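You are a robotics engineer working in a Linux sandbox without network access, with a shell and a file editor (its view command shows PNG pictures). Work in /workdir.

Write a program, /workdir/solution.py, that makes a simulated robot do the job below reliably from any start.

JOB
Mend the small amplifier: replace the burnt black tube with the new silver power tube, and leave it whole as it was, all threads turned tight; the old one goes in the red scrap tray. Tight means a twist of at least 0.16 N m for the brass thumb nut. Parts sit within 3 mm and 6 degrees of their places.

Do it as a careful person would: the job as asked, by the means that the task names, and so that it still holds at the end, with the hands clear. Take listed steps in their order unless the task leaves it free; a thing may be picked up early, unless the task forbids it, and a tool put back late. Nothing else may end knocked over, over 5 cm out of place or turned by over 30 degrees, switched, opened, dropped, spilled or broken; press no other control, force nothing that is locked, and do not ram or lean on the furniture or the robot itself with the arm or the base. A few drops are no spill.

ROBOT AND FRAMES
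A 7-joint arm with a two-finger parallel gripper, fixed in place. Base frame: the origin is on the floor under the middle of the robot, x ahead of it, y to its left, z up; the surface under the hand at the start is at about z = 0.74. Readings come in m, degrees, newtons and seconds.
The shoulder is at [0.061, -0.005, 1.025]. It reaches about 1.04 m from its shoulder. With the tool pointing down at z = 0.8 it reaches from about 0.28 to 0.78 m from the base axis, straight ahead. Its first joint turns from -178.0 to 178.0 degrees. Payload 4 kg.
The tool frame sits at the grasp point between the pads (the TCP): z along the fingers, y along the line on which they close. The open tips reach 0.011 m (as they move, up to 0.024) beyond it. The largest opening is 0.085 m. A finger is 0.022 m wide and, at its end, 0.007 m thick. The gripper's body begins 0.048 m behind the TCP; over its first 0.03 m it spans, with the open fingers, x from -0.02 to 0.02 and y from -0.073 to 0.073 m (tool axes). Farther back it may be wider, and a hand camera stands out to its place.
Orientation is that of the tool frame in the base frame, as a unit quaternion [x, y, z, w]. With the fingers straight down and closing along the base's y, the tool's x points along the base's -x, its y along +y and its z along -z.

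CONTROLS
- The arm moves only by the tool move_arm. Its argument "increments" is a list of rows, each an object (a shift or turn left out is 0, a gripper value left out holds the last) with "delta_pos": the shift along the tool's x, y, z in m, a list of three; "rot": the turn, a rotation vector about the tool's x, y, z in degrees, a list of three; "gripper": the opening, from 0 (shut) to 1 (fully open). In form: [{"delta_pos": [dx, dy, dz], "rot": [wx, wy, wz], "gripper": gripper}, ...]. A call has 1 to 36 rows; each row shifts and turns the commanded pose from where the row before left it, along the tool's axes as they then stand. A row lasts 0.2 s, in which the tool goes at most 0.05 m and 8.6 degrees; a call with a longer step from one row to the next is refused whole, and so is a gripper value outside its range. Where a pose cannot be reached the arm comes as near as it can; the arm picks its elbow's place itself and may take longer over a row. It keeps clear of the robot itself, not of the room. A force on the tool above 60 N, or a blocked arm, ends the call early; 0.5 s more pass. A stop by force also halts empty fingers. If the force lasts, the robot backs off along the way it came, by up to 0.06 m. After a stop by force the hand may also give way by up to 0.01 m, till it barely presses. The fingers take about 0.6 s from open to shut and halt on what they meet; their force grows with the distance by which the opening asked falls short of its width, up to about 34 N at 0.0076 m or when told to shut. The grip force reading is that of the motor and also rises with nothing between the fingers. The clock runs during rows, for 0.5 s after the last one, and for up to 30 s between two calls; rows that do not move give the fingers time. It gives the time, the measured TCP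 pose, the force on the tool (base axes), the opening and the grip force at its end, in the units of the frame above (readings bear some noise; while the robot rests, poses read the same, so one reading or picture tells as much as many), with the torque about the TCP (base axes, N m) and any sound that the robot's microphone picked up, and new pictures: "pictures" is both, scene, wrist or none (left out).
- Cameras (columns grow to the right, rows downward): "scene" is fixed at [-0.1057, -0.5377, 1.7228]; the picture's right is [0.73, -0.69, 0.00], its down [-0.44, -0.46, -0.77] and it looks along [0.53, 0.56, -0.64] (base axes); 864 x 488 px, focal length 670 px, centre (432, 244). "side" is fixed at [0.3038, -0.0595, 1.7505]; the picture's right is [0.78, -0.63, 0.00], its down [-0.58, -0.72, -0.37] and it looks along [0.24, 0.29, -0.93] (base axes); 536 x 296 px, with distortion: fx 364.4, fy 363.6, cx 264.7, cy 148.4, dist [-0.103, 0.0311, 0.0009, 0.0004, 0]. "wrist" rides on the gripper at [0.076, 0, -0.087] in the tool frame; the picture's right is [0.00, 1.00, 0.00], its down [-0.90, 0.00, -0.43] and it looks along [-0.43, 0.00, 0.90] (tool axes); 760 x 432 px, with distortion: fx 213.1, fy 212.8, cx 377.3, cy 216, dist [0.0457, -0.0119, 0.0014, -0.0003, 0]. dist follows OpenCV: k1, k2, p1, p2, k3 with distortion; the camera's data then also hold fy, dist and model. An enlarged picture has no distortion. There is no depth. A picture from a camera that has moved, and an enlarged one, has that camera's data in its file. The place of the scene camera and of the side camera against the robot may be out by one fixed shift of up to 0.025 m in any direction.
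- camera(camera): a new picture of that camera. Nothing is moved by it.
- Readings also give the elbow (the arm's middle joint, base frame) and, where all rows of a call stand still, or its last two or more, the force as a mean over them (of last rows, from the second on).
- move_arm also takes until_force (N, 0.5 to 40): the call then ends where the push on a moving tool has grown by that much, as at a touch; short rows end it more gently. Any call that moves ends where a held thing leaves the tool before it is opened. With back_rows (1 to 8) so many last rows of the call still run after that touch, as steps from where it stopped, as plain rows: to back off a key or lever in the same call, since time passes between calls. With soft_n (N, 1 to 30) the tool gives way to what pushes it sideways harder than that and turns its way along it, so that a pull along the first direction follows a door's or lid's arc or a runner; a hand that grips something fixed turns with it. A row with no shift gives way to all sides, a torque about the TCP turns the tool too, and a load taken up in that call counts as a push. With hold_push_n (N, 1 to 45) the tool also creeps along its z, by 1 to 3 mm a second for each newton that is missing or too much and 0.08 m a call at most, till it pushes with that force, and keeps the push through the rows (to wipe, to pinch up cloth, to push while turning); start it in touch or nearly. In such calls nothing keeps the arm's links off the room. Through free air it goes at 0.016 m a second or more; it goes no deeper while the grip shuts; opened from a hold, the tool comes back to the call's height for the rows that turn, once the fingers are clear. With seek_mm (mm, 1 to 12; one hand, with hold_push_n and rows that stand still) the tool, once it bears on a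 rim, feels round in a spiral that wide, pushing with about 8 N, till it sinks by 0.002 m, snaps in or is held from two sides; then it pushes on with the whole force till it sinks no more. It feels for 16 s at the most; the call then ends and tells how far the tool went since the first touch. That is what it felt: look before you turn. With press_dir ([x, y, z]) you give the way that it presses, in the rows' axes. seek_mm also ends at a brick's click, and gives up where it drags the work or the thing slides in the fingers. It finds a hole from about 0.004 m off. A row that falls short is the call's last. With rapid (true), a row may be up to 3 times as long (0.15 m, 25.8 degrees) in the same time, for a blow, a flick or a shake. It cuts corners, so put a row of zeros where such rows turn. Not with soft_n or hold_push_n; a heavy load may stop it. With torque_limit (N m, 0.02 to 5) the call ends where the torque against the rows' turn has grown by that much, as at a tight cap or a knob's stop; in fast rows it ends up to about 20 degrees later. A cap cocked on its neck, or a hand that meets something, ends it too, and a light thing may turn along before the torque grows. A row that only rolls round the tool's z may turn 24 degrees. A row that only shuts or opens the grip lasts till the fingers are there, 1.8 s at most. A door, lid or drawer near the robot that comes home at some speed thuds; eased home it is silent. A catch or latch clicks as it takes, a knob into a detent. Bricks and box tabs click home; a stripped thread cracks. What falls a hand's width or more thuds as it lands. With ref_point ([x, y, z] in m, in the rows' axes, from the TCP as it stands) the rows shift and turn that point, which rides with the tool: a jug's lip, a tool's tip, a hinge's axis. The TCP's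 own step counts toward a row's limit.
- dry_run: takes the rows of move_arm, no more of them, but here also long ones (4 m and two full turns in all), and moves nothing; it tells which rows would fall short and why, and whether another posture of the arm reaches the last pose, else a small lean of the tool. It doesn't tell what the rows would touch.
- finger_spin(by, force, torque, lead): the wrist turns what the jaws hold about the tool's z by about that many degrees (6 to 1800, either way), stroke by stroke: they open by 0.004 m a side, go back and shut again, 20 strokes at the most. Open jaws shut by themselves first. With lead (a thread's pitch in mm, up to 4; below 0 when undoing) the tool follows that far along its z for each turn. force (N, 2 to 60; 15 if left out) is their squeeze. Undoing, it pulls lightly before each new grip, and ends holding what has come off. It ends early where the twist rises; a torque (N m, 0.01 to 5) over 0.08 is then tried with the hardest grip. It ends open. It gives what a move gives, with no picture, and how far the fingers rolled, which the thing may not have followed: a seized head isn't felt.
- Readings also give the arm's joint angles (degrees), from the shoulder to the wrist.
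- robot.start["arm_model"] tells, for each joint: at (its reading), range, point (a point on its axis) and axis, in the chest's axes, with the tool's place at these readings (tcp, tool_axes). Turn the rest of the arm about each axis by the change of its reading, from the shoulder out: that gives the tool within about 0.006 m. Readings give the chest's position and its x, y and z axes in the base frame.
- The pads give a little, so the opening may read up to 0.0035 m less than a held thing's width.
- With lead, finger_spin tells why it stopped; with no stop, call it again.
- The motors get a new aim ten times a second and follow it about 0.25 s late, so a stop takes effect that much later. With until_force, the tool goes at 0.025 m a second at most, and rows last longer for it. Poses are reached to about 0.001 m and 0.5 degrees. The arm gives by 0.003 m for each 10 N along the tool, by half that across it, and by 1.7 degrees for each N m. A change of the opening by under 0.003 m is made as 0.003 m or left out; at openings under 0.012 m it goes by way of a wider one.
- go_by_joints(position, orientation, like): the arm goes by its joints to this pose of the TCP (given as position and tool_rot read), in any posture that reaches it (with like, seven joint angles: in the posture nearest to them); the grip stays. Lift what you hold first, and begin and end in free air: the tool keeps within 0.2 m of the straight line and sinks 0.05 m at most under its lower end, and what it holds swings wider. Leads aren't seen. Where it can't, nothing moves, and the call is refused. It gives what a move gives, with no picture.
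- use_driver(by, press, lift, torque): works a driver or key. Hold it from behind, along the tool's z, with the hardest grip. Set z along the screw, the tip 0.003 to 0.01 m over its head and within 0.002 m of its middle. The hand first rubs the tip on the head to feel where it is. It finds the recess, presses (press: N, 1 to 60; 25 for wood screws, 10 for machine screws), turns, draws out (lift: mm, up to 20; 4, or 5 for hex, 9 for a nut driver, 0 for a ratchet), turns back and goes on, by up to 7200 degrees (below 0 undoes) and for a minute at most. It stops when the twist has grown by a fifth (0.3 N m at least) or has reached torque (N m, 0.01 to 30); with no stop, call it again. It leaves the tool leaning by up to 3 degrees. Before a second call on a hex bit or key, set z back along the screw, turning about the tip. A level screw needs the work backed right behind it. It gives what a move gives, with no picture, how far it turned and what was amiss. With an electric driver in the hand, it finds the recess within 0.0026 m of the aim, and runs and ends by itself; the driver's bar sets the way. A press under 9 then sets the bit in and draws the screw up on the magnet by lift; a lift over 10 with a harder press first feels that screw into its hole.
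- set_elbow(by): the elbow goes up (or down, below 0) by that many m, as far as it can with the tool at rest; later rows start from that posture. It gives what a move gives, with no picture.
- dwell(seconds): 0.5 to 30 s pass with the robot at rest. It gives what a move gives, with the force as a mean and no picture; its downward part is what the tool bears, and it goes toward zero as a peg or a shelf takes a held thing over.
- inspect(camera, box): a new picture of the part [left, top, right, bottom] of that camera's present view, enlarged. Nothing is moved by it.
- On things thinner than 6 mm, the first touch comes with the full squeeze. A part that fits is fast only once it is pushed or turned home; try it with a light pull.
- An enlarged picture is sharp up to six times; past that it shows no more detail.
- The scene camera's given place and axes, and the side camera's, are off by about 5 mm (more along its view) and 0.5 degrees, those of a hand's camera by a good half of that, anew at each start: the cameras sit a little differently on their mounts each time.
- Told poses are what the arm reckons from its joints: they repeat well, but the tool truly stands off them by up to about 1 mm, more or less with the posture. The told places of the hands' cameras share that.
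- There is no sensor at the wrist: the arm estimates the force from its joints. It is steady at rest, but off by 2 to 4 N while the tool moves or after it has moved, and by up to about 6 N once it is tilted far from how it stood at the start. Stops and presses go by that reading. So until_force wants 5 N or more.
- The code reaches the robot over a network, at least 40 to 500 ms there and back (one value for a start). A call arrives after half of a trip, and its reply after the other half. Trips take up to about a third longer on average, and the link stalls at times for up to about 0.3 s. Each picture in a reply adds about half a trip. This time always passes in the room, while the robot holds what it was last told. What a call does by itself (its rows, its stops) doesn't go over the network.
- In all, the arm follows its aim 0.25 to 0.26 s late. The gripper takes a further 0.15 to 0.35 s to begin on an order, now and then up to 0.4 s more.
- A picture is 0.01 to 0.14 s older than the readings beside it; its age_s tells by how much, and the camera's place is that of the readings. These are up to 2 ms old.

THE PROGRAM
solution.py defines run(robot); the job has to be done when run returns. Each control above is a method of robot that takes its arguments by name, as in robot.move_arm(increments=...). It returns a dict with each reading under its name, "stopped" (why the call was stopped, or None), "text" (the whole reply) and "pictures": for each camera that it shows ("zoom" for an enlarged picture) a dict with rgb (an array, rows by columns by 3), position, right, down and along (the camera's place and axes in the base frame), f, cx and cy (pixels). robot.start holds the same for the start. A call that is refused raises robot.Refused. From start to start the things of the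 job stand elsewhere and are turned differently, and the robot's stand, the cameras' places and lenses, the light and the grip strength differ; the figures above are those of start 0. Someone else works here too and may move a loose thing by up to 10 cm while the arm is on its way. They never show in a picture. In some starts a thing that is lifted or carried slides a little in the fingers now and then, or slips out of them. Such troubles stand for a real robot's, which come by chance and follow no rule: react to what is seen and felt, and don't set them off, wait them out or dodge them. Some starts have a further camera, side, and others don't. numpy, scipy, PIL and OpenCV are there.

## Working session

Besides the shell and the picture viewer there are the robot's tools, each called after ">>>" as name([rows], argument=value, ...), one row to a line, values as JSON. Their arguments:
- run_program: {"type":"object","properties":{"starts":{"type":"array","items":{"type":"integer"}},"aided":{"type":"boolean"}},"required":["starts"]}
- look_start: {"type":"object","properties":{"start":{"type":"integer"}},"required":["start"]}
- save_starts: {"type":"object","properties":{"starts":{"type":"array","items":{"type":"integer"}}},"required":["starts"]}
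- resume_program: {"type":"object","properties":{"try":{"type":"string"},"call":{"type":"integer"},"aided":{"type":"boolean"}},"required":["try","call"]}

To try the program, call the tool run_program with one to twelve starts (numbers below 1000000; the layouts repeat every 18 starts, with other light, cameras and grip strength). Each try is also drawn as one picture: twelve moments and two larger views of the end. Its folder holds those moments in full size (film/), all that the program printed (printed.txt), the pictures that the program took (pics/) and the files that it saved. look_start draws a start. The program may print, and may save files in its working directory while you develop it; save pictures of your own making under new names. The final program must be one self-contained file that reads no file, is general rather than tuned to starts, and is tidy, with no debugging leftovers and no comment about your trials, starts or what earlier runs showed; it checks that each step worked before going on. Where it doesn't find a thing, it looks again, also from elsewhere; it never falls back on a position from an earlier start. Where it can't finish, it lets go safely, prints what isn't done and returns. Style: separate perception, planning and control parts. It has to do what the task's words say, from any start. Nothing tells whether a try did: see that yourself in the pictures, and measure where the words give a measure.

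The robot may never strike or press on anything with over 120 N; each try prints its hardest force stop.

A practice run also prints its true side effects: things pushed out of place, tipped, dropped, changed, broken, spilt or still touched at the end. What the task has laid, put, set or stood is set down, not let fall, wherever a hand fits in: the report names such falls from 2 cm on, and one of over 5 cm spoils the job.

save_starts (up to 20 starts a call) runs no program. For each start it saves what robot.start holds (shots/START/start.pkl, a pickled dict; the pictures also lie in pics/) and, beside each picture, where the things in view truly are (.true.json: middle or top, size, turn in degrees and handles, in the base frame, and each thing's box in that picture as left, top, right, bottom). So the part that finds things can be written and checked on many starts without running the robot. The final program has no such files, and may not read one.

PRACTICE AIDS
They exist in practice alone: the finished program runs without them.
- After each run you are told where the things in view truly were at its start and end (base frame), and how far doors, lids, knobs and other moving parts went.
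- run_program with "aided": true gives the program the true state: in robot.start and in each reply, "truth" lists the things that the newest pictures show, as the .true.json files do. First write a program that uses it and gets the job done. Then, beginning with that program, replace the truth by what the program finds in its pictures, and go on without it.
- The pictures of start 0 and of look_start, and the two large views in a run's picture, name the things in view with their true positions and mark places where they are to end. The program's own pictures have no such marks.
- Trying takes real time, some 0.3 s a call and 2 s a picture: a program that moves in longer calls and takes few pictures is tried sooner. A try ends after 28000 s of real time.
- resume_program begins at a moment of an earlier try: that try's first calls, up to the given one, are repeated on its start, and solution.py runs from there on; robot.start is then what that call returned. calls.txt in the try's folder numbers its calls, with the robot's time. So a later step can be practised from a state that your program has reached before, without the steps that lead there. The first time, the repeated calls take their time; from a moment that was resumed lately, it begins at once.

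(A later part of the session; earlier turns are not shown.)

```bash
cd /workdir && cat src/30_planning.py src/40_control.py
```

```text
# ======================================================================================
# Planning
# ======================================================================================

class Thing:
    """A loose thing. pose is None while its place is unknown; width is what the fingers read on it."""

    def __init__(self, name, shape, width=None):
        self.name, self.shape, self.width = name, shape, width
        self.pose = None
        self.skin = shape.skin()


class Kinematics:
    """The arm with its elbow up."""

    def __init__(self, start):
        model = start['arm_model']
        self.zero, self.limits = np.array(model['at']), np.array(model['range'])
        self.points, self.axes = np.array(model['point']), np.array(model['axis'])
        self.tool = pose_of(model['tcp'], Rotation.from_matrix(np.array(model['tool_axes']).T).as_matrix())
        self.chest = pose_of(start['chest position'], np.array(start['chest axes']).T)
        self.shoulder = spot(self.chest, *self.points[0, :2], self.points[1, 2])
        self.wrist = np.linalg.norm(self.points[5] - self.tool[:3, 3])
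        self.upper, self.fore = np.linalg.norm(np.diff(self.points[[1, 3, 5]], axis=0), axis=1)

    def forward(self, joints):
        pose, points, axes = self.chest, [], []
        for point, axis, angle in zip(self.points, self.axes, np.radians(joints - self.zero)):
            points.append(spot(pose, *point))
            axes.append(pose[:3, :3] @ axis)
            turn = cv2.Rodrigues(axis * angle)[0]
            pose = pose @ pose_of(point - turn @ point, turn)
        return pose @ self.tool, np.array(points), np.array(axes)

    def bearing(self, point):
        return np.degrees(np.arctan2(*(point - self.shoulder)[1::-1]))

    def heading(self, pose, roll=0.0):
        """A pose's heading, unwrapped so that the last joint is as near to roll as can be."""
        middle = self.bearing(pose[:3, 3]) - 180.0 + roll
        return middle + wrap(stance_of(pose)[0] - middle)

    def slack(self, pose):
        """How much farther the wrist could be from the shoulder."""
        return self.upper + self.fore - np.linalg.norm(spot(pose, 0, 0, -self.wrist) - self.shoulder)

    def bend(self, pose):
        """The angle between the forearm and the tool."""
        line = spot(pose, 0, 0, -self.wrist) - self.shoulder
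        length, level = np.linalg.norm(line), np.linalg.norm(line[:2])
        dip = np.arccos(min((self.fore ** 2 + length ** 2 - self.upper ** 2) / (2 * self.fore * length), 1)) - np.arctan2(line[2], level)
        return np.degrees(np.arccos(np.r_[line[:2] / level * np.cos(dip), -np.sin(dip)] @ pose[:3, 2]))

    def within_span(self, pose, spare=0.0):
        return self.slack(pose) > 0.01 + 0.003 * spare and self.bend(pose) < self.limits[5, 1] - 6 - spare

    def solve(self, pose):
        """Joint angles for a pose, or None where it is out of comfortable reach."""
        if not self.within_span(pose):
            return None
        bearing = self.bearing(spot(pose, 0, 0, -self.wrist))
        joints = np.array([bearing, 35, 0, 75, 0, 70, 180 + self.heading(pose) - bearing])
        for _ in range(40):
            reached, points, axes = self.forward(joints)
            error = np.r_[pose[:3, 3] - reached[:3, 3], 0.3 * cv2.Rodrigues(pose[:3, :3] @ reached[:3, :3].T)[0].ravel()]
            jacobian = np.vstack([np.cross(axes, reached[:3, 3] - points).T, 0.3 * axes.T])[:, [0, 1, 3, 4, 5, 6]]
            change = np.linalg.solve(jacobian.T @ jacobian + 1e-5 * np.eye(6), jacobian.T @ error)
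            joints += np.insert(np.degrees(change) * min(1.0, 0.4 / (np.abs(change).max() + 1e-9)), 2, 0.0)
            if np.linalg.norm(error) < 2e-4:
                room = np.minimum(joints - self.limits[:, 0], self.limits[:, 1] - joints)
                return joints if (room > (5, 5, 5, 5, 20, 5, 20)).all() else None
        return None


@functools.lru_cache(maxsize=64)
def hand_skin(opening):
    front, back = hand_parts(opening)
    return np.vstack([prism(*part, 0.007) for part in front] + [prism(*part, 0.02) for part in back])


def block(x, y, top):
    """An upright block from ranges of x and y: its middle, axes, half sizes and top."""
    return np.array([np.mean(x), np.mean(y)]), np.eye(2), np.array([np.ptp(x), np.ptp(y)]) / 2, top


def post(y, radius, top):
    return block((-radius, radius), (y - radius, y + radius), top)


# The amplifier without its loose parts, and what is kept clear beyond the board's edges.
FIXED_BLOCKS = (
    [block((-0.046, 0.105), (-0.115, 0.115), CHASSIS_TOP), block((-0.061, -0.04), (-0.02, 0.07), 0.038),
     block((0.058, 0.1), (-0.014, 0.102), 0.107), block((0.05, 0.06), (0.035, 0.095), 0.098),
     block((0.058, 0.1), (-0.094, -0.036), 0.097), block((0.05, 0.06), (-0.087, -0.043), 0.09)]
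    + [post(y, radius, top) for y in (-STUD_Y, STUD_Y) for radius, top in ((0.005, 0.128), (0.003, STUD_TOP))]
    + [block((-0.16, 0.2), (0.275, 0.45), 0.1), block((-0.5, 0.5), (0.45, 0.8), 0.5), block((-0.2, 0.3), (-0.7, -0.31), 0.04)]
    + [block((0.17 + 0.55 * z, 0.5), (-0.25, 0.21), z + 0.03) for z in np.arange(0, 0.27, 0.03)])
# The cage keeps out of the lanes in which the hand leans to pull a tube, the nuts out of the cage's corner.
KEPT_FREE = {CAGE: [block((-0.06, 0.06), (-0.3, 0.3), 0.2)], NUT: [block((-0.18, -0.1), (0.08, 0.26), 0.2)]}


class Layout:
    """The amplifier's frame and the loose things, as a height map for the hand and its load."""

    def __init__(self, kinematics):
        self.kinematics, self.amplifier, self.things = kinematics, None, []

    def at(self, x, y, z, yaw=0.0, pitch=0.0):
        return self.amplifier @ frame((x, y, z), yaw, pitch)

    def tool_at(self, x, y, z, heading, lean=0.0):
        return self.amplifier @ tool_pose((x, y, z), heading, lean)

    def local(self, pose):
        return np.linalg.inv(self.amplifier) @ pose

    def blocks(self, without=None, only=None):
        blocks = [] if only else list(FIXED_BLOCKS)
        for thing in [only] if only else self.things:
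            if thing.pose is None or thing is without:
                continue
            pose = self.local(thing.pose)
            points = carry(pose, corners(*thing.shape.bounds))
            axes = frame(yaw=yaw_of(pose) if abs(pose[2, 0]) < 0.7 else 0.0)[:2, :2]
            flat = points[:, :2] @ axes
            middle, half, top = axes @ (flat.max(axis=0) + flat.min(axis=0)) / 2, np.ptp(flat, axis=0) / 2, points[:, 2].max()
            if thing.shape is TRAY:
                for side in np.vstack([np.eye(2), -np.eye(2)]):
                    blocks.append((middle + axes @ (side * (half - 0.0015)), axes, np.where(side, 0.0015, half), top))
            else:
                blocks.append((middle, axes, half, top))
        return blocks

    def lift(self, pose, points, margin, blocks):
        """How far points that ride with a pose have to rise to be clear of all blocks by a margin (0 if they are)."""
        points = carry(self.local(pose), points)
        points, lift = points[points[:, 2].argsort()], 0.0
        for middle, axes, half, top in blocks:
            low = points[:np.searchsorted(points[:, 2], top + margin - lift)]
            over = (np.abs((low[:, :2] - middle) @ axes) < half + margin).all(axis=1)
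            if over.any():
                lift = top + margin - low[over.argmax(), 2]
        return lift

    def fits(self, pose, points, margin, blocks):
        """Whether the hand can come down to a pose from above."""
        kinematics = self.kinematics
        return (kinematics.within_span(raised(pose, 0.03)) and self.lift(pose, points, margin, blocks) <= 0
                and kinematics.solve(pose) is not None)

    def path(self, start, roll, end, points, blocks, margin=0.014):
        """Poses from start to end: straight up, across at the least safe height, straight down.

        roll is the last joint's angle at the start. The hand stands upright for a wide turn.
        """
        stances = [(self.kinematics.heading(start, roll), stance_of(start)[1]), (self.kinematics.heading(end), stance_of(end)[1])]
        (first, _), (last, _) = stances
        if abs(last - first) > 45:
            stances[1:1] = [(first + np.sign(last - first) * 15, 0.0), (last - np.sign(last - first) * 15, 0.0)]
        turned = np.r_[0, np.cumsum(np.linalg.norm(np.diff(stances, axis=0), axis=1) + 1e-6)]
        count = int(max(np.linalg.norm((end - start)[:2, 3]) / 0.015, turned[-1] / 7)) + 1
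        poses = [tool_pose((1 - share) * start[:3, 3] + share * end[:3, 3], *(np.interp(share * turned[-1], turned, angles) for angles in zip(*stances)))
                 for share in np.linspace(0, 1, count + 1)]
        poses[0], poses[-1] = start, end
        for _ in range(3):
            poses = self.arched(poses, points, blocks + [block((-2, 2), (-2, 2), 0.0)], margin)
            if all(self.kinematics.within_span(pose) for pose in poses[1:-1]):
                break
            poses[1:-1] = [self.within_reach(pose) for pose in poses[1:-1]]
        return [*poses, end]

    def arched(self, poses, points, blocks, margin):
        """Poses raised into one smooth arch that clears all blocks."""
        needed = np.pad([pose[2, 3] + self.lift(pose, points, margin, blocks) for pose in poses], 2, mode='edge')
        needed = np.max([needed[k:k + len(poses)] for k in range(5)], axis=0)
        heights = np.minimum(np.maximum.accumulate(needed), np.maximum.accumulate(needed[::-1])[::-1])
        ramp = 0.012 * np.arange(len(poses))
        for order in (slice(None), slice(None, None, -1)):
            heights[order] = np.maximum.accumulate(heights[order] + ramp) - ramp
        return [raised(pose, height - pose[2, 3]) for pose, height in zip(poses, heights)]

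    def within_reach(self, pose):
        """A pose drawn toward the robot as far as needed."""
        inward = -pose[:3, 3] * (1, 1, 0) / np.linalg.norm(pose[:2, 3])
        return shifted(pose, inward * next((d for d in np.arange(0, 0.4, 0.004) if self.kinematics.within_span(shifted(pose, inward * d), 1.0)), 0))

    def places(self, wish, yaws):
        """Spots and turns all over the board, those nearest to a wished (x, y) first."""
        spots = itertools.product(np.arange(BOARD_X[0] + 0.03, BOARD_X[1], 0.02), np.arange(BOARD_Y[0] + 0.03, BOARD_Y[1], 0.02), enumerate(yaws))
        return [(x, y, yaw) for x, y, (_, yaw) in sorted(spots, key=lambda s: np.hypot(s[0] - wish[0], s[1] - wish[1]) + 0.01 * s[2][0])]

    def parking(self, thing, grip, wish, yaws, next_grasp=None):
        """A free place on the board for a held thing, from which next_grasp can take it again."""
        blocks = self.blocks(without=thing)
        hand, outline = hand_skin(round(thing.width + 0.02, 3)), corners(*thing.shape.bounds)
        for margin in (0.013, 0.006):
            for x, y, yaw in self.places(wish, yaws):
                pose = self.at(x, y, thing.shape.rest, yaw)
                extent = carry(self.local(pose), outline)[:, :2]
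                if (extent < np.array([BOARD_X[0], BOARD_Y[0]]) + 0.008).any() or (extent > np.array([BOARD_X[1], BOARD_Y[1]]) - 0.008).any():
                    continue
                if self.lift(pose, thing.skin, margin, blocks + KEPT_FREE.get(thing.shape, [])):
                    continue
                grasps = [np.linalg.inv(grip)] + ([] if next_grasp is None else [next_grasp])
                if all(self.fits(pose @ grasp, hand, 0.7 * margin, blocks) for grasp in grasps):
                    return pose
        raise Trouble(f'there is no room on the board for the {thing.name}')

    def grasp(self, thing, grasps):
        """The first of some grasps (tool poses in the thing's frame) that has room, and the opening for it."""
        blocks = self.blocks(without=thing)
        for spare, margin in ((0.016, 0.004), (0.011, 0.002), (0.007, 0.0005)):
            opening = round(thing.width + spare, 3)
            for grasp in grasps:
                if self.fits(thing.pose @ grasp, hand_skin(opening), margin, blocks):
                    return grasp, opening
        return None, None

    def socket_place(self, tube, grip, side, opening):
        """A tube's pose in a socket, turned so that the leaning hand has room and is well within reach."""
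        blocks, best = self.blocks(without=tube), []
        for swing in range(-25, 26, 5):
            pose = self.at(0, side * SOCKET_Y, SOCKET_TOP, swing - 90 * side, -90)
            tool = pose @ np.linalg.inv(grip)
            margin = next((m for m in (0.005, 0.003, 0.001) if self.fits(tool, hand_skin(opening), m, blocks)), None)
            if margin and self.kinematics.within_span(raised(tool, 0.11)):
                best.append((abs(swing) - 4000 * margin + 1000 * max(0.05 - self.kinematics.slack(tool), 0), swing, pose))
        return min(best)[2] if best else None

    def tray_place(self, tube, grip, tray):
        """A pose for the held tube on the tray's floor, as nearly level and lengthwise as the hand allows."""
        blocks, walls = self.blocks(without=tray), self.blocks(only=tray)
        hand = hand_skin(round(tube.width + 0.005, 3))
        options = itertools.product((0, 180), range(-32, 33, 8), range(-24, 17, 8), (0, -0.005, 0.005), (0, -0.006, 0.006))
        options = sorted(options, key=lambda o: abs(o[1]) + 1.5 * abs(o[2] + 4) + 1000 * (abs(o[3]) + abs(o[4])))
        for margin in (0.008, 0.003):
            for end, swing, tilt, along, across in options:
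                pose = tray.pose @ frame((along, across, 0), end + swing, tilt) @ frame(((SPIGOT - TUBE_LENGTH) / 2, 0, 0))
                pose = raised(pose, tray.pose[2, 3] - 0.026 - carry(pose, tube.skin)[:, 2].min())
                tool = pose @ np.linalg.inv(grip)
                if (self.kinematics.within_span(tool) and not self.lift(pose, tube.skin, margin / 2, walls)
                        and not self.lift(tool, hand, margin / 8, walls) and self.fits(tool, hand, margin, blocks)):
                    return pose
        raise Trouble('the hand does not fit into the scrap tray')

    def in_view(self, eye, point, thing):
        """Whether nothing that is known hides a point."""
        ray = np.linspace(point + 0.004 * UP, eye, 80)
        return not self.lift(np.eye(4), ray, 0.0, self.blocks(without=thing))


def from_above(height, headings):
    return [tool_pose((0, 0, height), heading) for heading in headings]


def on_tube(along, heading, lean, depth):
    """A tube between the finger tips, its axis by depth beyond the TCP."""
    return tool_pose((along, 0, 0), heading, lean) @ frame((0, 0, -depth))


# Grasps are tool poses in the thing's frame, the best first.
NUT_GRASP_HEIGHT = 0.0145
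GRASPS = {NUT: from_above(NUT_GRASP_HEIGHT, (-90, 90, 180, -135, 135, -45, 45, 0)),
          CAGE: from_above(0.0, (0, 180)),
          KEEPER: from_above(0.017, (0, 180)),
          TUBE: [on_tube(along, heading, lean, 0.013 + abs(lean) / 10000)
                 for lean in (0, 15, -15, 30) for along in (0.032, 0.044, 0.026) for heading in (0, 180)]}
SOCKET_GRASP = on_tube(TUBE_GRIP, 0, 35, 0.016)     # clears the stud when the tube stands in its socket


# ======================================================================================
# Control
# ======================================================================================

class Arm:
    """Moves the hand through poses. aim is where the hand was last sent, pose where it is."""

    def __init__(self, robot):
        self.robot = robot
        self.read(robot.start)
        self.aim = self.pose

    def read(self, reply):
        self.pose = pose_of(reply['position'], Rotation.from_quat(reply['tool_rot']).as_matrix())
        self.opening, self.joints = reply['gripper_width'], np.array(reply['joint angles'])
        self.stopped = reply['stopped'] or ('out of reach' if 'out of reach' in reply['text'] else None)
        self.heard = str(reply.get('heard', ''))

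    def follow(self, poses, pace=0.035, turn=8.0, **options):
        """Go through poses, or set the opening where a number stands among them. False if stopped early."""
        rows, aims = [], [self.aim]
        for target in poses:
            if np.isscalar(target):
                rows.append({'gripper': float(np.clip(target / FULL_OPENING, 0, 1))})
                aims.append(aims[-1])
                continue
            start, step = aims[-1], step_between(aims[-1], target)
            count = max(1, int(np.ceil(max(np.linalg.norm(step[:3]) / pace, np.linalg.norm(step[3:]) / turn) - 1e-6)))
            for index in range(1, count + 1):
                aims.append(start @ motion(step * index / count))
                row = step_between(*aims[-2:])
                rows.append({'delta_pos': row[:3].tolist(), 'rot': row[3:].tolist()})
        for chunk in np.array_split(np.arange(len(rows)), (len(rows) + 35) // 36):
            self.read(self.robot.move_arm(increments=[rows[index] for index in chunk], **options))
            if self.stopped:
                self.aim = self.pose
                return False
        self.aim = aims[-1]
        return True

    def move(self, poses, **options):
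        """Like follow, in free air: a stop is trouble."""
        if not self.follow(poses, **options):
            raise Trouble(f'the arm was stopped: {self.stopped}')

    def shut(self):
        self.follow([0.0])

    def release(self, opening):
        """Open the fingers; the robot then holds the hand where it stands."""
        self.follow([opening])
        self.aim = self.pose

    def correct(self, target, gain=1.0):
        """Go to a target, taking out a share of the error that friction has left."""
        self.aim = self.aim @ motion(gain * step_between(self.aim, self.pose))
        self.move([target], pace=0.01)

    def home_in(self, target, points, tolerance=0.0005):
        """Sink the last millimetres to a target until points (tool frame) are sideways on their marks."""
        for index, height in enumerate(2 * (0.0045, 0.003, 0.0015, 0.0)):
            self.correct(raised(target, height), 0.4 if index else 0.8)
            miss = np.linalg.norm((carry(self.pose, points) - carry(target, points))[:, :2], axis=1).max()
            if height < 0.002 and miss < tolerance:
                break

    def feel(self, distance, force, pace=0.002):
        """Go straight up by distance (down, if below 0) until the push grows by force. True if it did."""
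        start = self.aim
        if self.follow([raised(start, distance)], pace=pace, until_force=force):
            return False
        self.aim = raised(start, self.pose[2, 3] - start[2, 3])
        return True

    def go_by_joints(self, pose, joints):
        quaternion = Rotation.from_matrix(pose[:3, :3]).as_quat()
        self.read(self.robot.go_by_joints(position=pose[:3, 3].tolist(), orientation=quaternion.tolist(), like=joints.tolist()))
        self.aim = self.pose

    def raise_elbow(self):
        if abs(self.joints[2]) > 35:
            self.read(self.robot.set_elbow(by=0.3))
            self.aim = self.pose

    def spin_tight(self, torque):
        """Turn the nut between the fingers until it resists with torque. True if it did."""
        self.read(self.robot.finger_spin(by=720, force=30, torque=torque, lead=PITCH * 1000))
        self.aim = self.pose
        return 'torque asked' in str(self.stopped)


class Camera:
    """Takes pictures with the hand camera."""

    def __init__(self, robot, arm):
        self.robot, self.arm, self.mount = robot, arm, np.eye(4)
        self.lens = Picture(robot.start['pictures']['wrist'])

    def wide(self):
        return Picture(self.robot.camera(camera='wrist')['pictures']['wrist'], self.mount, self.arm.opening)

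    def close(self, points, border=0.012):
        """An enlarged picture of some points with a border around them."""
        pose = self.arm.pose @ CAMERA @ self.mount
        around = (points[:, None] + border * np.vstack([np.eye(3)[:2], -np.eye(3)[:2]])).reshape(-1, 3)
        pixels = np.clip(self.lens.project(around, pose), 0, self.lens.size)
        half = self.lens.size / 2 * np.clip((np.ptp(pixels, axis=0) / self.lens.size).max(), 1 / 6, 1)
        middle = np.clip((pixels.min(axis=0) + pixels.max(axis=0)) / 2, half, self.lens.size - half)
        box = np.rint(np.r_[middle - half, middle + half]).astype(int).tolist()
        return Picture(self.robot.inspect(camera='wrist', box=box)['pictures']['zoom'], self.mount, self.arm.opening)

    def of(self, shape, pose, border=0.012):
        return self.close(carry(pose, shape.outline(UP)[:, :3]), border)
```

```bash
cd /workdir && cat src/50_job.py
```

```text
# ======================================================================================
# The job
# ======================================================================================

HOVER = 0.04            # over a grasp, with the finger tips above the thing
STROKE = 220.0          # one turn of the wrist on a nut
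TIGHT = 0.27            # N m asked for, with room for the wrist's rough reading
ATTEMPTS = 4
OVERVIEWS = [(-0.04, -0.01, 0.31, -180), (-0.08, -0.17, 0.24, -180), (-0.08, 0.15, 0.24, -180), (-0.12, -0.05, 0.27, -90), (-0.12, 0.05, 0.27, -270)]
NUT_VIEWS = [(0.26, -180, 0), (0.2, -180, 0), (0.2, -270, 0), (0.245, -270, -40), (0.26, -90, 0), (0.245, -90, -40), (0.2, -90, 0)]
PROBES = [(0, 0), (0, 0), (1, 0), (-1, 0), (0, 1), (0, -1), (1, 1), (-1, -1), (1, -1), (-1, 1), (2, 0), (-2, 0)]


class Job:
    def __init__(self, robot):
        self.robot, self.arm = robot, Arm(robot)
        self.camera, self.layout = Camera(robot, self.arm), Layout(Kinematics(robot.start))
        self.nuts = {1: Thing('left nut', NUT, 0.0235), -1: Thing('right nut', NUT, 0.0235)}
        self.tubes = {1: Thing('left tube', TUBE, 0.029), -1: Thing('right tube', TUBE, 0.029)}
        self.cage, self.keeper = Thing('cage', CAGE, 0.048), Thing('keeper bar', KEEPER, 0.0335)
        self.new_tube, self.tray, self.stand = Thing('silver tube', TUBE, 0.029), Thing('scrap tray', TRAY), Thing('stand', STAND)
        self.layout.things = [*self.nuts.values(), *self.tubes.values(), self.cage, self.keeper, self.new_tube, self.tray, self.stand]
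        self.mounted = set()        # the things that sit in their places on the amplifier
        self.held = self.grip = None
        self.burnt_side = None

    # ---- moving about ----

    def travel(self, target, opening=None):
        """Take the hand and its load over everything to a target."""
        points = [hand_skin(round(width, 3)) for width in (self.arm.opening, opening) if width is not None]
        if self.held:
            points.append(carry(self.grip, self.held.skin))
        self.arm.raise_elbow()
        self.arm.aim = self.arm.pose
        path = self.layout.path(self.arm.pose, self.arm.joints[6], target, np.vstack(points), self.layout.blocks())
        self.arm.move(path[:1] + ([] if opening is None else [opening]) + path[1:], pace=0.022 if self.held else 0.035)

    def view_from(self, x, y, z, heading, lean=0.0, opening=None):
        self.travel(self.layout.within_reach(self.layout.tool_at(x, y, z, heading, lean)), opening)

    # ---- finding things ----

    def find_amplifier(self):
        """Look down from near the robot, first where the first pictures suggest, until the nuts show."""
        pictures = [Picture(data, opening=self.arm.opening if name == 'wrist' else None) for name, data in self.robot.start['pictures'].items()]
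        guess = find_board(pictures)[0]
        first = np.clip(np.degrees(np.arctan2(guess[1, 3], guess[0, 3])), -50, 50)
        for bearing in (first, first / 3, -45, 0, 35):
            lookout = frame(yaw=bearing) @ tool_pose((0.47, 0, BOARD_LEVEL + 0.37), -180, 32)
            self.arm.go_by_joints(lookout, self.layout.kinematics.solve(lookout))
            rough, _ = find_around(self.camera.wide(), LID, [spot(frame(yaw=bearing), 0.6, 0, BOARD_LEVEL + NUT_TOP)], 0.25)
            lid, score = find_near(self.camera.of(LID, rough, 0.04), LID, rough)
            if score > 0.8:
                away = lid[:3, 0] @ lid[:3, 3] > 0
                self.layout.amplifier = frame((*lid[:2, 3], BOARD_LEVEL), yaw_of(lid) + (0 if away else 180))
                self.enter_parts()
                return
        raise Trouble('the amplifier was not found')

    def seat(self, thing):
        """The pose of a part in its place on the amplifier."""
        for side in (1, -1):
            if thing is self.nuts[side]:
                return self.layout.at(0, side * STUD_Y, NUT_TOP)
            if thing is self.tubes[side]:
                return self.layout.at(0, side * SOCKET_Y, SOCKET_TOP, -90 * side, -90)
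        return self.layout.at(0, 0, CAGE_TOP if thing is self.cage else KEEPER_TOP, -90)

    def enter_parts(self):
        self.mounted = {*self.nuts.values(), *self.tubes.values(), self.cage, self.keeper}
        for thing in self.mounted:
            thing.pose = self.seat(thing)

    def calibrate(self):
        """See the nuts from all sides, which tells both the amplifier's place and the camera's."""
        sightings = []
        for height, heading, lean in NUT_VIEWS:
            self.view_from(0, 0, height, heading, lean)
            lid = self.layout.at(0, 0, NUT_TOP)
            picture = self.camera.of(LID, lid, 0.004)
            lid, _ = find_near(picture, LID, lid, 0.01, (0.01, 0.01, 0.005, 0, 0, 5))
            for side in (1, -1):
                nut, score = find_near(picture, NUT, lid @ frame((0, side * STUD_Y, 0)), 0.002, (0.003, 0.003, 0.003, 0, 0, 0))
                if score > SURE:
                    sightings.append((picture, (0, side * STUD_Y, NUT_TOP), picture.project(nut[:3, 3])))
            if len(sightings) >= 2:
                self.camera.mount, self.layout.amplifier, miss = calibrate(sightings, raised(lid, BOARD_LEVEL - lid[2, 3]))
        if len(sightings) < 8 or miss > 0.001:
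            raise Trouble('the nuts were not seen well enough')
        self.enter_parts()

    def pick_out(self, picture, thing, spots, reach):
        """Look for a loose thing around some spots (x, y) of a picture and note where it is."""
        def allowed(pose):
            return self.layout.in_view(picture.pose[:3, 3], spot(pose, *np.mean(thing.shape.bounds, axis=0)[:2], 0), thing)

        middles = [spot(self.layout.amplifier, x, y, thing.shape.rest) for x, y in spots]
        pose, score = find_around(picture, thing.shape, middles, reach, allowed)
        thing.pose = pose if score > thing.shape.sure else None
        return thing.pose is not None

    def search(self, things):
        """Look over the whole board, from further places as long as a thing is missing."""
        tiles = list(itertools.product((-0.11, 0.08), (-0.22, -0.01, 0.2)))
        for view in OVERVIEWS:
            self.view_from(*view, opening=None if self.held else FULL_OPENING)
            picture = self.camera.close(carry(self.layout.amplifier, corners((BOARD_X[0], BOARD_Y[0], 0), (BOARD_X[1], BOARD_Y[1], 0))))
            things = [thing for thing in things if not self.pick_out(picture, thing, tiles, 0.11)]
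            if not things:
                return
        if things != [self.stand]:
            raise Trouble(f'the {things[0].name} was not found')

    def confirm(self, thing):
        """Look again at a thing below the hand. True if it is still where it was thought to be."""
        before = thing.pose
        pose, score = find_near(self.camera.of(thing.shape, before, 0.015), thing.shape, before)
        if score > thing.shape.sure:
            thing.pose = pose
            return np.linalg.norm(pose[:3, 3] - before[:3, 3]) < 0.005
        self.mounted.discard(thing)
        thing.pose = None
        return False

    def find_stud(self, side):
        """The tip of a stud, as seen from where the hand is; its reckoned place if it does not show."""
        expected = self.layout.at(0, side * STUD_Y, STUD_TOP)
        pose, score = find_near(self.camera.of(STUD, expected), STUD, expected, 0.003, (0.002, 0.002, 0.0002, 0, 0, 0))
        return pose[:3, 3] if score > SURE else expected[:3, 3]

    def check_studs(self, heading):
        """Measure the studs past the held part, and set the amplifier's frame by them."""
        ahead = frame(yaw=heading)[:3, 0]
        self.view_from(-0.075, 0.055 * ahead[1], STUD_TOP + 0.02 - self.held.shape.bounds[0][2] + 0.02, heading)
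        left, right = self.find_stud(1), self.find_stud(-1)
        if abs(np.linalg.norm(left - right) - 2 * STUD_Y) < 0.001:
            middle = np.r_[(left + right)[:2] / 2, self.layout.amplifier[2, 3]]
            self.layout.amplifier = frame(middle, np.degrees(np.arctan2(*(left - right)[1::-1])) - 90)

    def find_burnt_tube(self):
        for x, heading in ((-0.08, -90), (-0.08, -270), (-0.12, -180)):
            self.view_from(x, 0.06 * frame(yaw=heading)[1, 0], 0.2, heading, opening=FULL_OPENING)
            picture = self.camera.close(np.vstack([carry(tube.pose, tube.skin) for tube in self.tubes.values()]))
            brightness = {side: glass_brightness(picture, tube.pose) for side, tube in self.tubes.items()}
            side = min(brightness, key=brightness.get)
            if brightness[-side] + 5 > 2 * (brightness[side] + 5):
                self.burnt_side, self.tubes[side].name = side, 'black tube'
                return
        raise Trouble('neither tube looks burnt')

    # ---- taking and setting down ----

    def reach_for(self, thing, grasps):
        """Hover over a thing, following it if it has been moved. Gives the grasp, or None if none has room."""
        for _ in range(ATTEMPTS + 1):
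            if thing.pose is None:
                self.search([thing])
            grasp, opening = self.layout.grasp(thing, grasps)
            if grasp is None:
                return None
            self.travel(raised(thing.pose @ grasp, HOVER), opening)
            self.arm.raise_elbow()
            if self.confirm(thing):
                return grasp
        raise Trouble(f'the {thing.name} does not stay in one place')

    def close_on(self, thing, grasp, height=HOVER):
        """Come down from a height over a grasp and shut the fingers."""
        target = thing.pose @ grasp
        self.arm.correct(raised(target, height - 0.006))
        self.arm.correct(raised(target, height - 0.008), 0.4)
        if self.arm.feel(0.008 - height, 9, 0.005):
            raise Trouble(f'the fingers met something over the {thing.name}')
        self.arm.correct(target, 0.4)
        error = step_between(target, self.arm.pose) * (1, 0, 1, 0, 1, 0)
        self.arm.shut()
        if abs(self.arm.opening - thing.width) > 0.003:
            self.arm.release(thing.width + 0.012)
            raise Trouble(f'the fingers did not close on the {thing.name}')
        self.grip = np.linalg.inv(grasp @ motion(error))
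        if not thing.shape.period:
            self.grip = self.grip @ frame(yaw=stance_of(grasp)[0])

    def hold(self, thing):
        self.held, thing.pose = thing, None
        self.mounted.discard(thing)

    def take(self, thing, grasps=None):
        """Pick up a loose thing. False if the hand has no room for any of the grasps."""
        if self.held is thing:
            return True
        grasp = self.reach_for(thing, grasps or GRASPS[thing.shape])
        if grasp is None:
            if grasps:
                return False
            raise Trouble(f'the hand has no room around the {thing.name}')
        self.close_on(thing, grasp)
        way = STUD_TOP - KEEPER_TOP + 0.004 - thing.shape.bounds[0][2] if thing in self.mounted else 0.01
        self.hold(thing)
        if self.arm.feel(way, 18, 0.005):
            raise Trouble(f'the {thing.name} did not come free')
        self.check_grip()
        return True

    def check_grip(self):
        """Measure how the held thing sits in the fingers, and give its pose."""
        thing, expected = self.held, self.arm.pose @ self.grip
        if abs(self.arm.opening - thing.width) > 0.004:
            raise Trouble(f'the {thing.name} is not in the fingers')
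        picture = self.camera.of(thing.shape, expected, 0.014)
        if thing.shape is TUBE and self.layout.local(expected)[2, 0] > 0.9:
            picture.hide(carry(self.layout.at(0, self.burnt_side * STUD_Y, 0), arc(0.0065, 8, (0, 0, CHASSIS_TOP))[:, :3].repeat(2, 0) + np.tile([(0, 0, 0), (0, 0, 0.105)], (8, 1))))
        pose, score = find_in_fingers(picture, thing.shape, expected)
        if score > thing.shape.sure_held:
            self.grip = np.linalg.inv(self.arm.pose) @ pose
        return self.arm.pose @ self.grip

    def tool_for(self, pose):
        return pose @ np.linalg.inv(self.grip)

    def let_go(self, spare=0.014):
        thing = self.held
        thing.pose = self.arm.pose @ self.grip
        self.arm.release(thing.width + spare)
        self.held = None

    def set_down(self, pose, spare=0.014, height=0.02):
        """Lower the held thing to a pose until it bears there, and let go."""
        thing = self.held
        self.travel(raised(self.tool_for(pose), height))
        self.check_grip()
        self.arm.correct(raised(self.tool_for(pose), height - 0.003))
        self.arm.feel(0.009 - height, 8, 0.005) or self.arm.feel(-0.014, 5.5)
        if abs(self.arm.opening - thing.width) > 0.004 or (self.arm.pose @ self.grip)[2, 3] > pose[2, 3] + 0.005:
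            raise Trouble(f'the {thing.name} did not come to rest in its place')
        self.let_go(spare)
        thing.pose = pose

    def park(self, wish, yaws=(0, 90, -90, 180), next_grasp=None):
        self.set_down(self.layout.parking(self.held, self.grip, wish, yaws, next_grasp))

    def engage(self, pose, entry, marks):
        """Bring the held part's holes or spigot (marks) over their mates and a little way in.

        pose is where the part will sit, entry how far above that it first meets its mate.
        """
        for along, across in PROBES:
            self.check_grip()
            target = raised(shifted(pose, 0.0011 * (across * self.arm.pose[:3, 1] + along * np.cross(self.arm.pose[:3, 1], UP))), entry + 0.0015)
            self.arm.home_in(self.tool_for(target), carry(self.grip, marks))
            stopped = self.arm.feel(-0.0055, 6, 0.001)
            sunk = (carry(target, marks) - carry(self.check_grip(), marks))[:, 2].min()
            if sunk > (0.0042 if stopped else 0.0032):
                return
            self.arm.move([raised(self.arm.aim, 0.009)], pace=0.004)
        raise Trouble(f'the {self.held.name} did not go into its place')

    # ---- the steps ----

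    def over_stud(self, stud, rise, heading):
        """The tool on a nut that stands by rise above its seat; heading counts from the wrist's middle."""
        height = self.layout.amplifier[2, 3] + NUT_TOP + NUT_GRASP_HEIGHT + rise
        return tool_pose((*stud[:2], height), self.layout.kinematics.bearing(stud) - 180 + heading)

    def wind(self, nut, stud, rise, heading):
        """Open around a nut and roll the wrist to a heading."""
        self.arm.release(nut.width + 0.01)
        middle = self.layout.kinematics.bearing(stud) - 180
        turn = middle + heading - self.layout.kinematics.heading(self.arm.pose, self.arm.joints[6])
        self.arm.move([self.arm.aim @ frame(yaw=-turn * share) for share in np.linspace(0, 1, int(abs(turn) / 23) + 2)[1:]], turn=23.5)
        self.arm.correct(self.over_stud(stud, rise, heading), 0.7)

    def stroke(self, nut, stud, rise, way):
        """Wind the wrist back, grip and turn the nut: way is 1 to undo it, -1 to do it up."""
        self.wind(nut, stud, rise, -way * STROKE / 2)
        turn = [self.over_stud(stud, rise + way * PITCH * share * STROKE / 360, way * STROKE * (share - 0.5)) for share in np.linspace(0.1, 1, 10)]
        self.arm.move([0.0, *turn], turn=23.5)
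        if abs(self.arm.opening - nut.width) > 0.003:
            raise Trouble(f'the fingers lost the {nut.name}')
        return rise + way * PITCH * STROKE / 360

    def come_to_nut(self, nut, stud, rise, heading):
        target = self.over_stud(stud, rise, heading)
        self.travel(raised(target, 0.025), nut.width + 0.012)
        self.arm.correct(raised(target, 0.018))
        if self.arm.feel(-0.018, 9, 0.005):
            raise Trouble(f'the fingers met something over the {nut.name}')
        self.arm.correct(target)

    def unscrew(self, side):
        nut = self.nuts[side]
        stud, rise = self.seat(nut)[:3, 3], nut.pose[2, 3] - self.seat(nut)[2, 3]
        self.come_to_nut(nut, stud, rise, -STROKE / 2)
        while rise < STUD_TOP - CAGE_TOP:
            rise = self.stroke(nut, stud, rise, 1)
            nut.pose = raised(self.seat(nut), rise)
            if rise > THREAD:
                gripping = self.arm.aim
                if not self.arm.feel(0.008, 7, 0.001):
                    self.grip = np.linalg.inv(tool_pose((0, 0, NUT_GRASP_HEIGHT), 0))
                    self.hold(nut)
                    return
                self.arm.move([gripping])
        raise Trouble(f'the {nut.name} does not come off')

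    def remove_nut(self, side):
        nut = self.nuts[side]
        if nut in self.mounted:
            self.unscrew(side)
        self.take(nut)
        self.check_grip()
        self.park((-0.02 + 0.03 * side, 0.15), (-90, 90, -180))

    def remove_cage(self):
        self.take(self.cage)
        self.park((-0.13, 0.17), (-90, 0, 180, 90))

    def remove_keeper(self):
        self.take(self.keeper)
        self.park((-0.01, 0.23), (180, 0, -90, 90))

    def pull_tube(self, tube):
        opening = round(tube.width + 0.012, 3)
        pose = self.layout.socket_place(tube, np.linalg.inv(SOCKET_GRASP), self.burnt_side, opening)
        if pose is None:
            raise Trouble('the hand has no room at the socket')
        tube.pose = pose
        self.travel(raised(pose @ SOCKET_GRASP, 0.075), opening)
        self.arm.raise_elbow()
        self.close_on(tube, SOCKET_GRASP, 0.075)
        if self.arm.feel(SPIGOT + 0.012, 35, 0.002):
            self.arm.release(opening)
            raise Trouble('the black tube did not come out')
        self.hold(tube)

    def scrap_tube(self):
        tube = self.tubes[self.burnt_side]
        if tube in self.mounted:
            self.pull_tube(tube)
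        self.take(tube)
        for _ in range(ATTEMPTS):
            if self.tray.pose is None:
                self.search([self.tray])
            self.check_grip()
            self.travel(raised(self.tool_for(self.layout.tray_place(tube, self.grip, self.tray)), 0.075))
            if self.confirm(self.tray):
                self.check_grip()
                self.set_down(self.layout.tray_place(tube, self.grip, self.tray), 0.005, 0.035)
                return
        raise Trouble('the scrap tray does not stay in one place')

    def take_new_tube(self):
        """Take the silver tube with a leaning hand, after laying it elsewhere if there is no room for that."""
        tube = self.new_tube
        for _ in range(ATTEMPTS):
            if self.take(tube, [SOCKET_GRASP]):
                if self.layout.socket_place(tube, self.grip, self.burnt_side, round(tube.width + 0.008, 3)) is not None:
                    return
            self.take(tube)
            self.park((-0.11, -0.12), (180, -135, 135, -90, 90), SOCKET_GRASP)
        raise Trouble('the silver tube cannot be taken so that it goes in')

    def fit_tube(self):
        tube, side = self.new_tube, self.burnt_side
        self.take_new_tube()
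        pose = self.layout.socket_place(tube, self.grip, side, round(tube.width + 0.008, 3))
        self.travel(raised(self.tool_for(pose), 0.11))
        self.arm.raise_elbow()
        for height, lower in ((0.11, 0.06), (0.06, 0.02)):
            self.check_grip()
            self.arm.correct(raised(self.tool_for(pose), height))
            if self.arm.feel(lower - height, 8, 0.005):
                raise Trouble('the silver tube met something over its socket')
        self.engage(pose, SPIGOT, np.array([(-SPIGOT, 0, 0)]))
        self.arm.feel(-0.022, 27, 0.001)
        if self.check_grip()[2, 3] > pose[2, 3] + 0.0015:
            raise Trouble('the silver tube did not go home')
        self.let_go(0.009)
        tube.pose = pose
        self.mounted.add(tube)

    def refit(self, thing):
        """Put the keeper bar or the cage back over the studs."""
        self.take(thing)
        heading = wrap(stance_of(self.tool_for(self.seat(thing)))[0] - yaw_of(self.layout.amplifier))
        self.check_studs(heading)
        pose = self.seat(thing)
        clear = STUD_TOP - self.layout.local(pose)[2, 3] - thing.shape.bounds[0][2] + 0.008
        entry = STUD_TOP - self.layout.local(pose)[2, 3] + (0.008 if thing is self.keeper else 0.002)
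        self.travel(raised(self.tool_for(pose), clear + 0.008))
        self.check_grip()
        self.arm.correct(raised(self.tool_for(pose), clear))
        if self.arm.feel(entry + 0.007 - clear, 8, 0.005):
            raise Trouble(f'the {thing.name} met something on its way down')
        self.engage(pose, entry, np.array([(x, 0, 0) for x in (-STUD_Y, STUD_Y)]))
        self.arm.feel(-entry - 0.002, 9, 0.002)
        if np.abs(carry(self.check_grip(), thing.skin) - carry(pose, thing.skin))[:, 2].max() > 0.003:
            raise Trouble(f'the {thing.name} did not come down to its seat')
        self.let_go()
        thing.pose = pose
        self.mounted.add(thing)

    def start_nut(self, side):
        """Set a nut on its stud and give it its first stroke."""
        nut = self.nuts[side]
        self.take(nut)
        entry, stud = STUD_TOP - CAGE_TOP, self.seat(nut)[:3, 3]
        pose = frame(stud, stance_of(self.over_stud(stud, 0, STROKE / 2))[0])
        self.travel(raised(self.tool_for(pose), entry + 0.025))
        stud = self.find_stud(side)
        pose[:2, 3] = stud[:2]
        self.arm.move([raised(self.tool_for(pose), entry + 0.008)], pace=0.01)
        self.engage(pose, entry, np.array([(0, 0, -0.012)]))
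        self.arm.feel(-0.005, 5, 0.001)
        gripping, axis = self.arm.aim, frame(stud)
        self.arm.move([axis @ frame((0, 0, -PITCH * angle / 360), -angle) @ np.linalg.inv(axis) @ gripping for angle in np.linspace(0, STROKE, 30)[1:]])
        self.let_go(0.01)
        nut.pose = raised(pose, THREAD - PITCH * STROKE / 360)
        self.mounted.add(nut)

    def fasten_nut(self, side):
        nut = self.nuts[side]
        fresh = nut not in self.mounted
        if fresh:
            self.start_nut(side)
        stud, rise = nut.pose[:3, 3], nut.pose[2, 3] - self.seat(nut)[2, 3]
        if not fresh:
            self.come_to_nut(nut, stud, rise, STROKE / 2)
        while rise > PITCH * STROKE / 360:
            rise = self.stroke(nut, stud, rise, -1)
            nut.pose[2, 3] = self.seat(nut)[2, 3] + rise
        for _ in range(ATTEMPTS):
            self.wind(nut, stud, 0.0005, 90)
            if self.arm.spin_tight(TIGHT):
                break
        else:
            raise Trouble(f'the {nut.name} does not get tight')
        self.arm.move([nut.width + 0.012, raised(self.arm.aim, 0.025)])
        nut.pose = self.seat(nut)

    def withdraw(self):
        self.view_from(-0.1, 0, 0.3, -180, opening=FULL_OPENING)

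    # ---- the whole ----

    def recover(self):
        """Note a thing that has left the fingers."""
        self.arm.read(self.robot.dwell(seconds=1.0))
        self.arm.aim = self.arm.pose
        if self.held and abs(self.arm.opening - self.held.width) > 0.004:
            self.held = None

    def steps(self):
        return [('find the amplifier', self.find_amplifier),
                ('measure the amplifier', self.calibrate),
                ('find the tray and the new tube', lambda: self.search([self.tray, self.stand, self.new_tube])),
                ('take off the left nut', lambda: self.remove_nut(1)),
                ('take off the right nut', lambda: self.remove_nut(-1)),
                ('take off the cage', self.remove_cage),
                ('take off the keeper bar', self.remove_keeper),
                ('tell the burnt tube', self.find_burnt_tube),
                ('put the black tube in the scrap tray', self.scrap_tube),
                ('fit the silver tube', self.fit_tube),
                ('put back the keeper bar', lambda: self.refit(self.keeper)),
                ('put back the cage', lambda: self.refit(self.cage)),
                ('tighten the right nut', lambda: self.fasten_nut(-1)),
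                ('tighten the left nut', lambda: self.fasten_nut(1)),
                ('withdraw', self.withdraw)]

    def attempt(self, title, step):
        for _ in range(ATTEMPTS):
            try:
                step()
                return True
            except (Trouble, self.robot.Refused) as trouble:
                print(f'{title}: {trouble}')
                self.recover()
        return False

    def run(self, first=0):
        steps = self.steps()
        for index, (title, step) in list(enumerate(steps))[first:]:
            if not self.attempt(title, step):
                print('Not done: ' + '; '.join(title for title, _ in steps[index:]))
                return
        print('The amplifier is mended.')


def run(robot):
    Job(robot).run()
```

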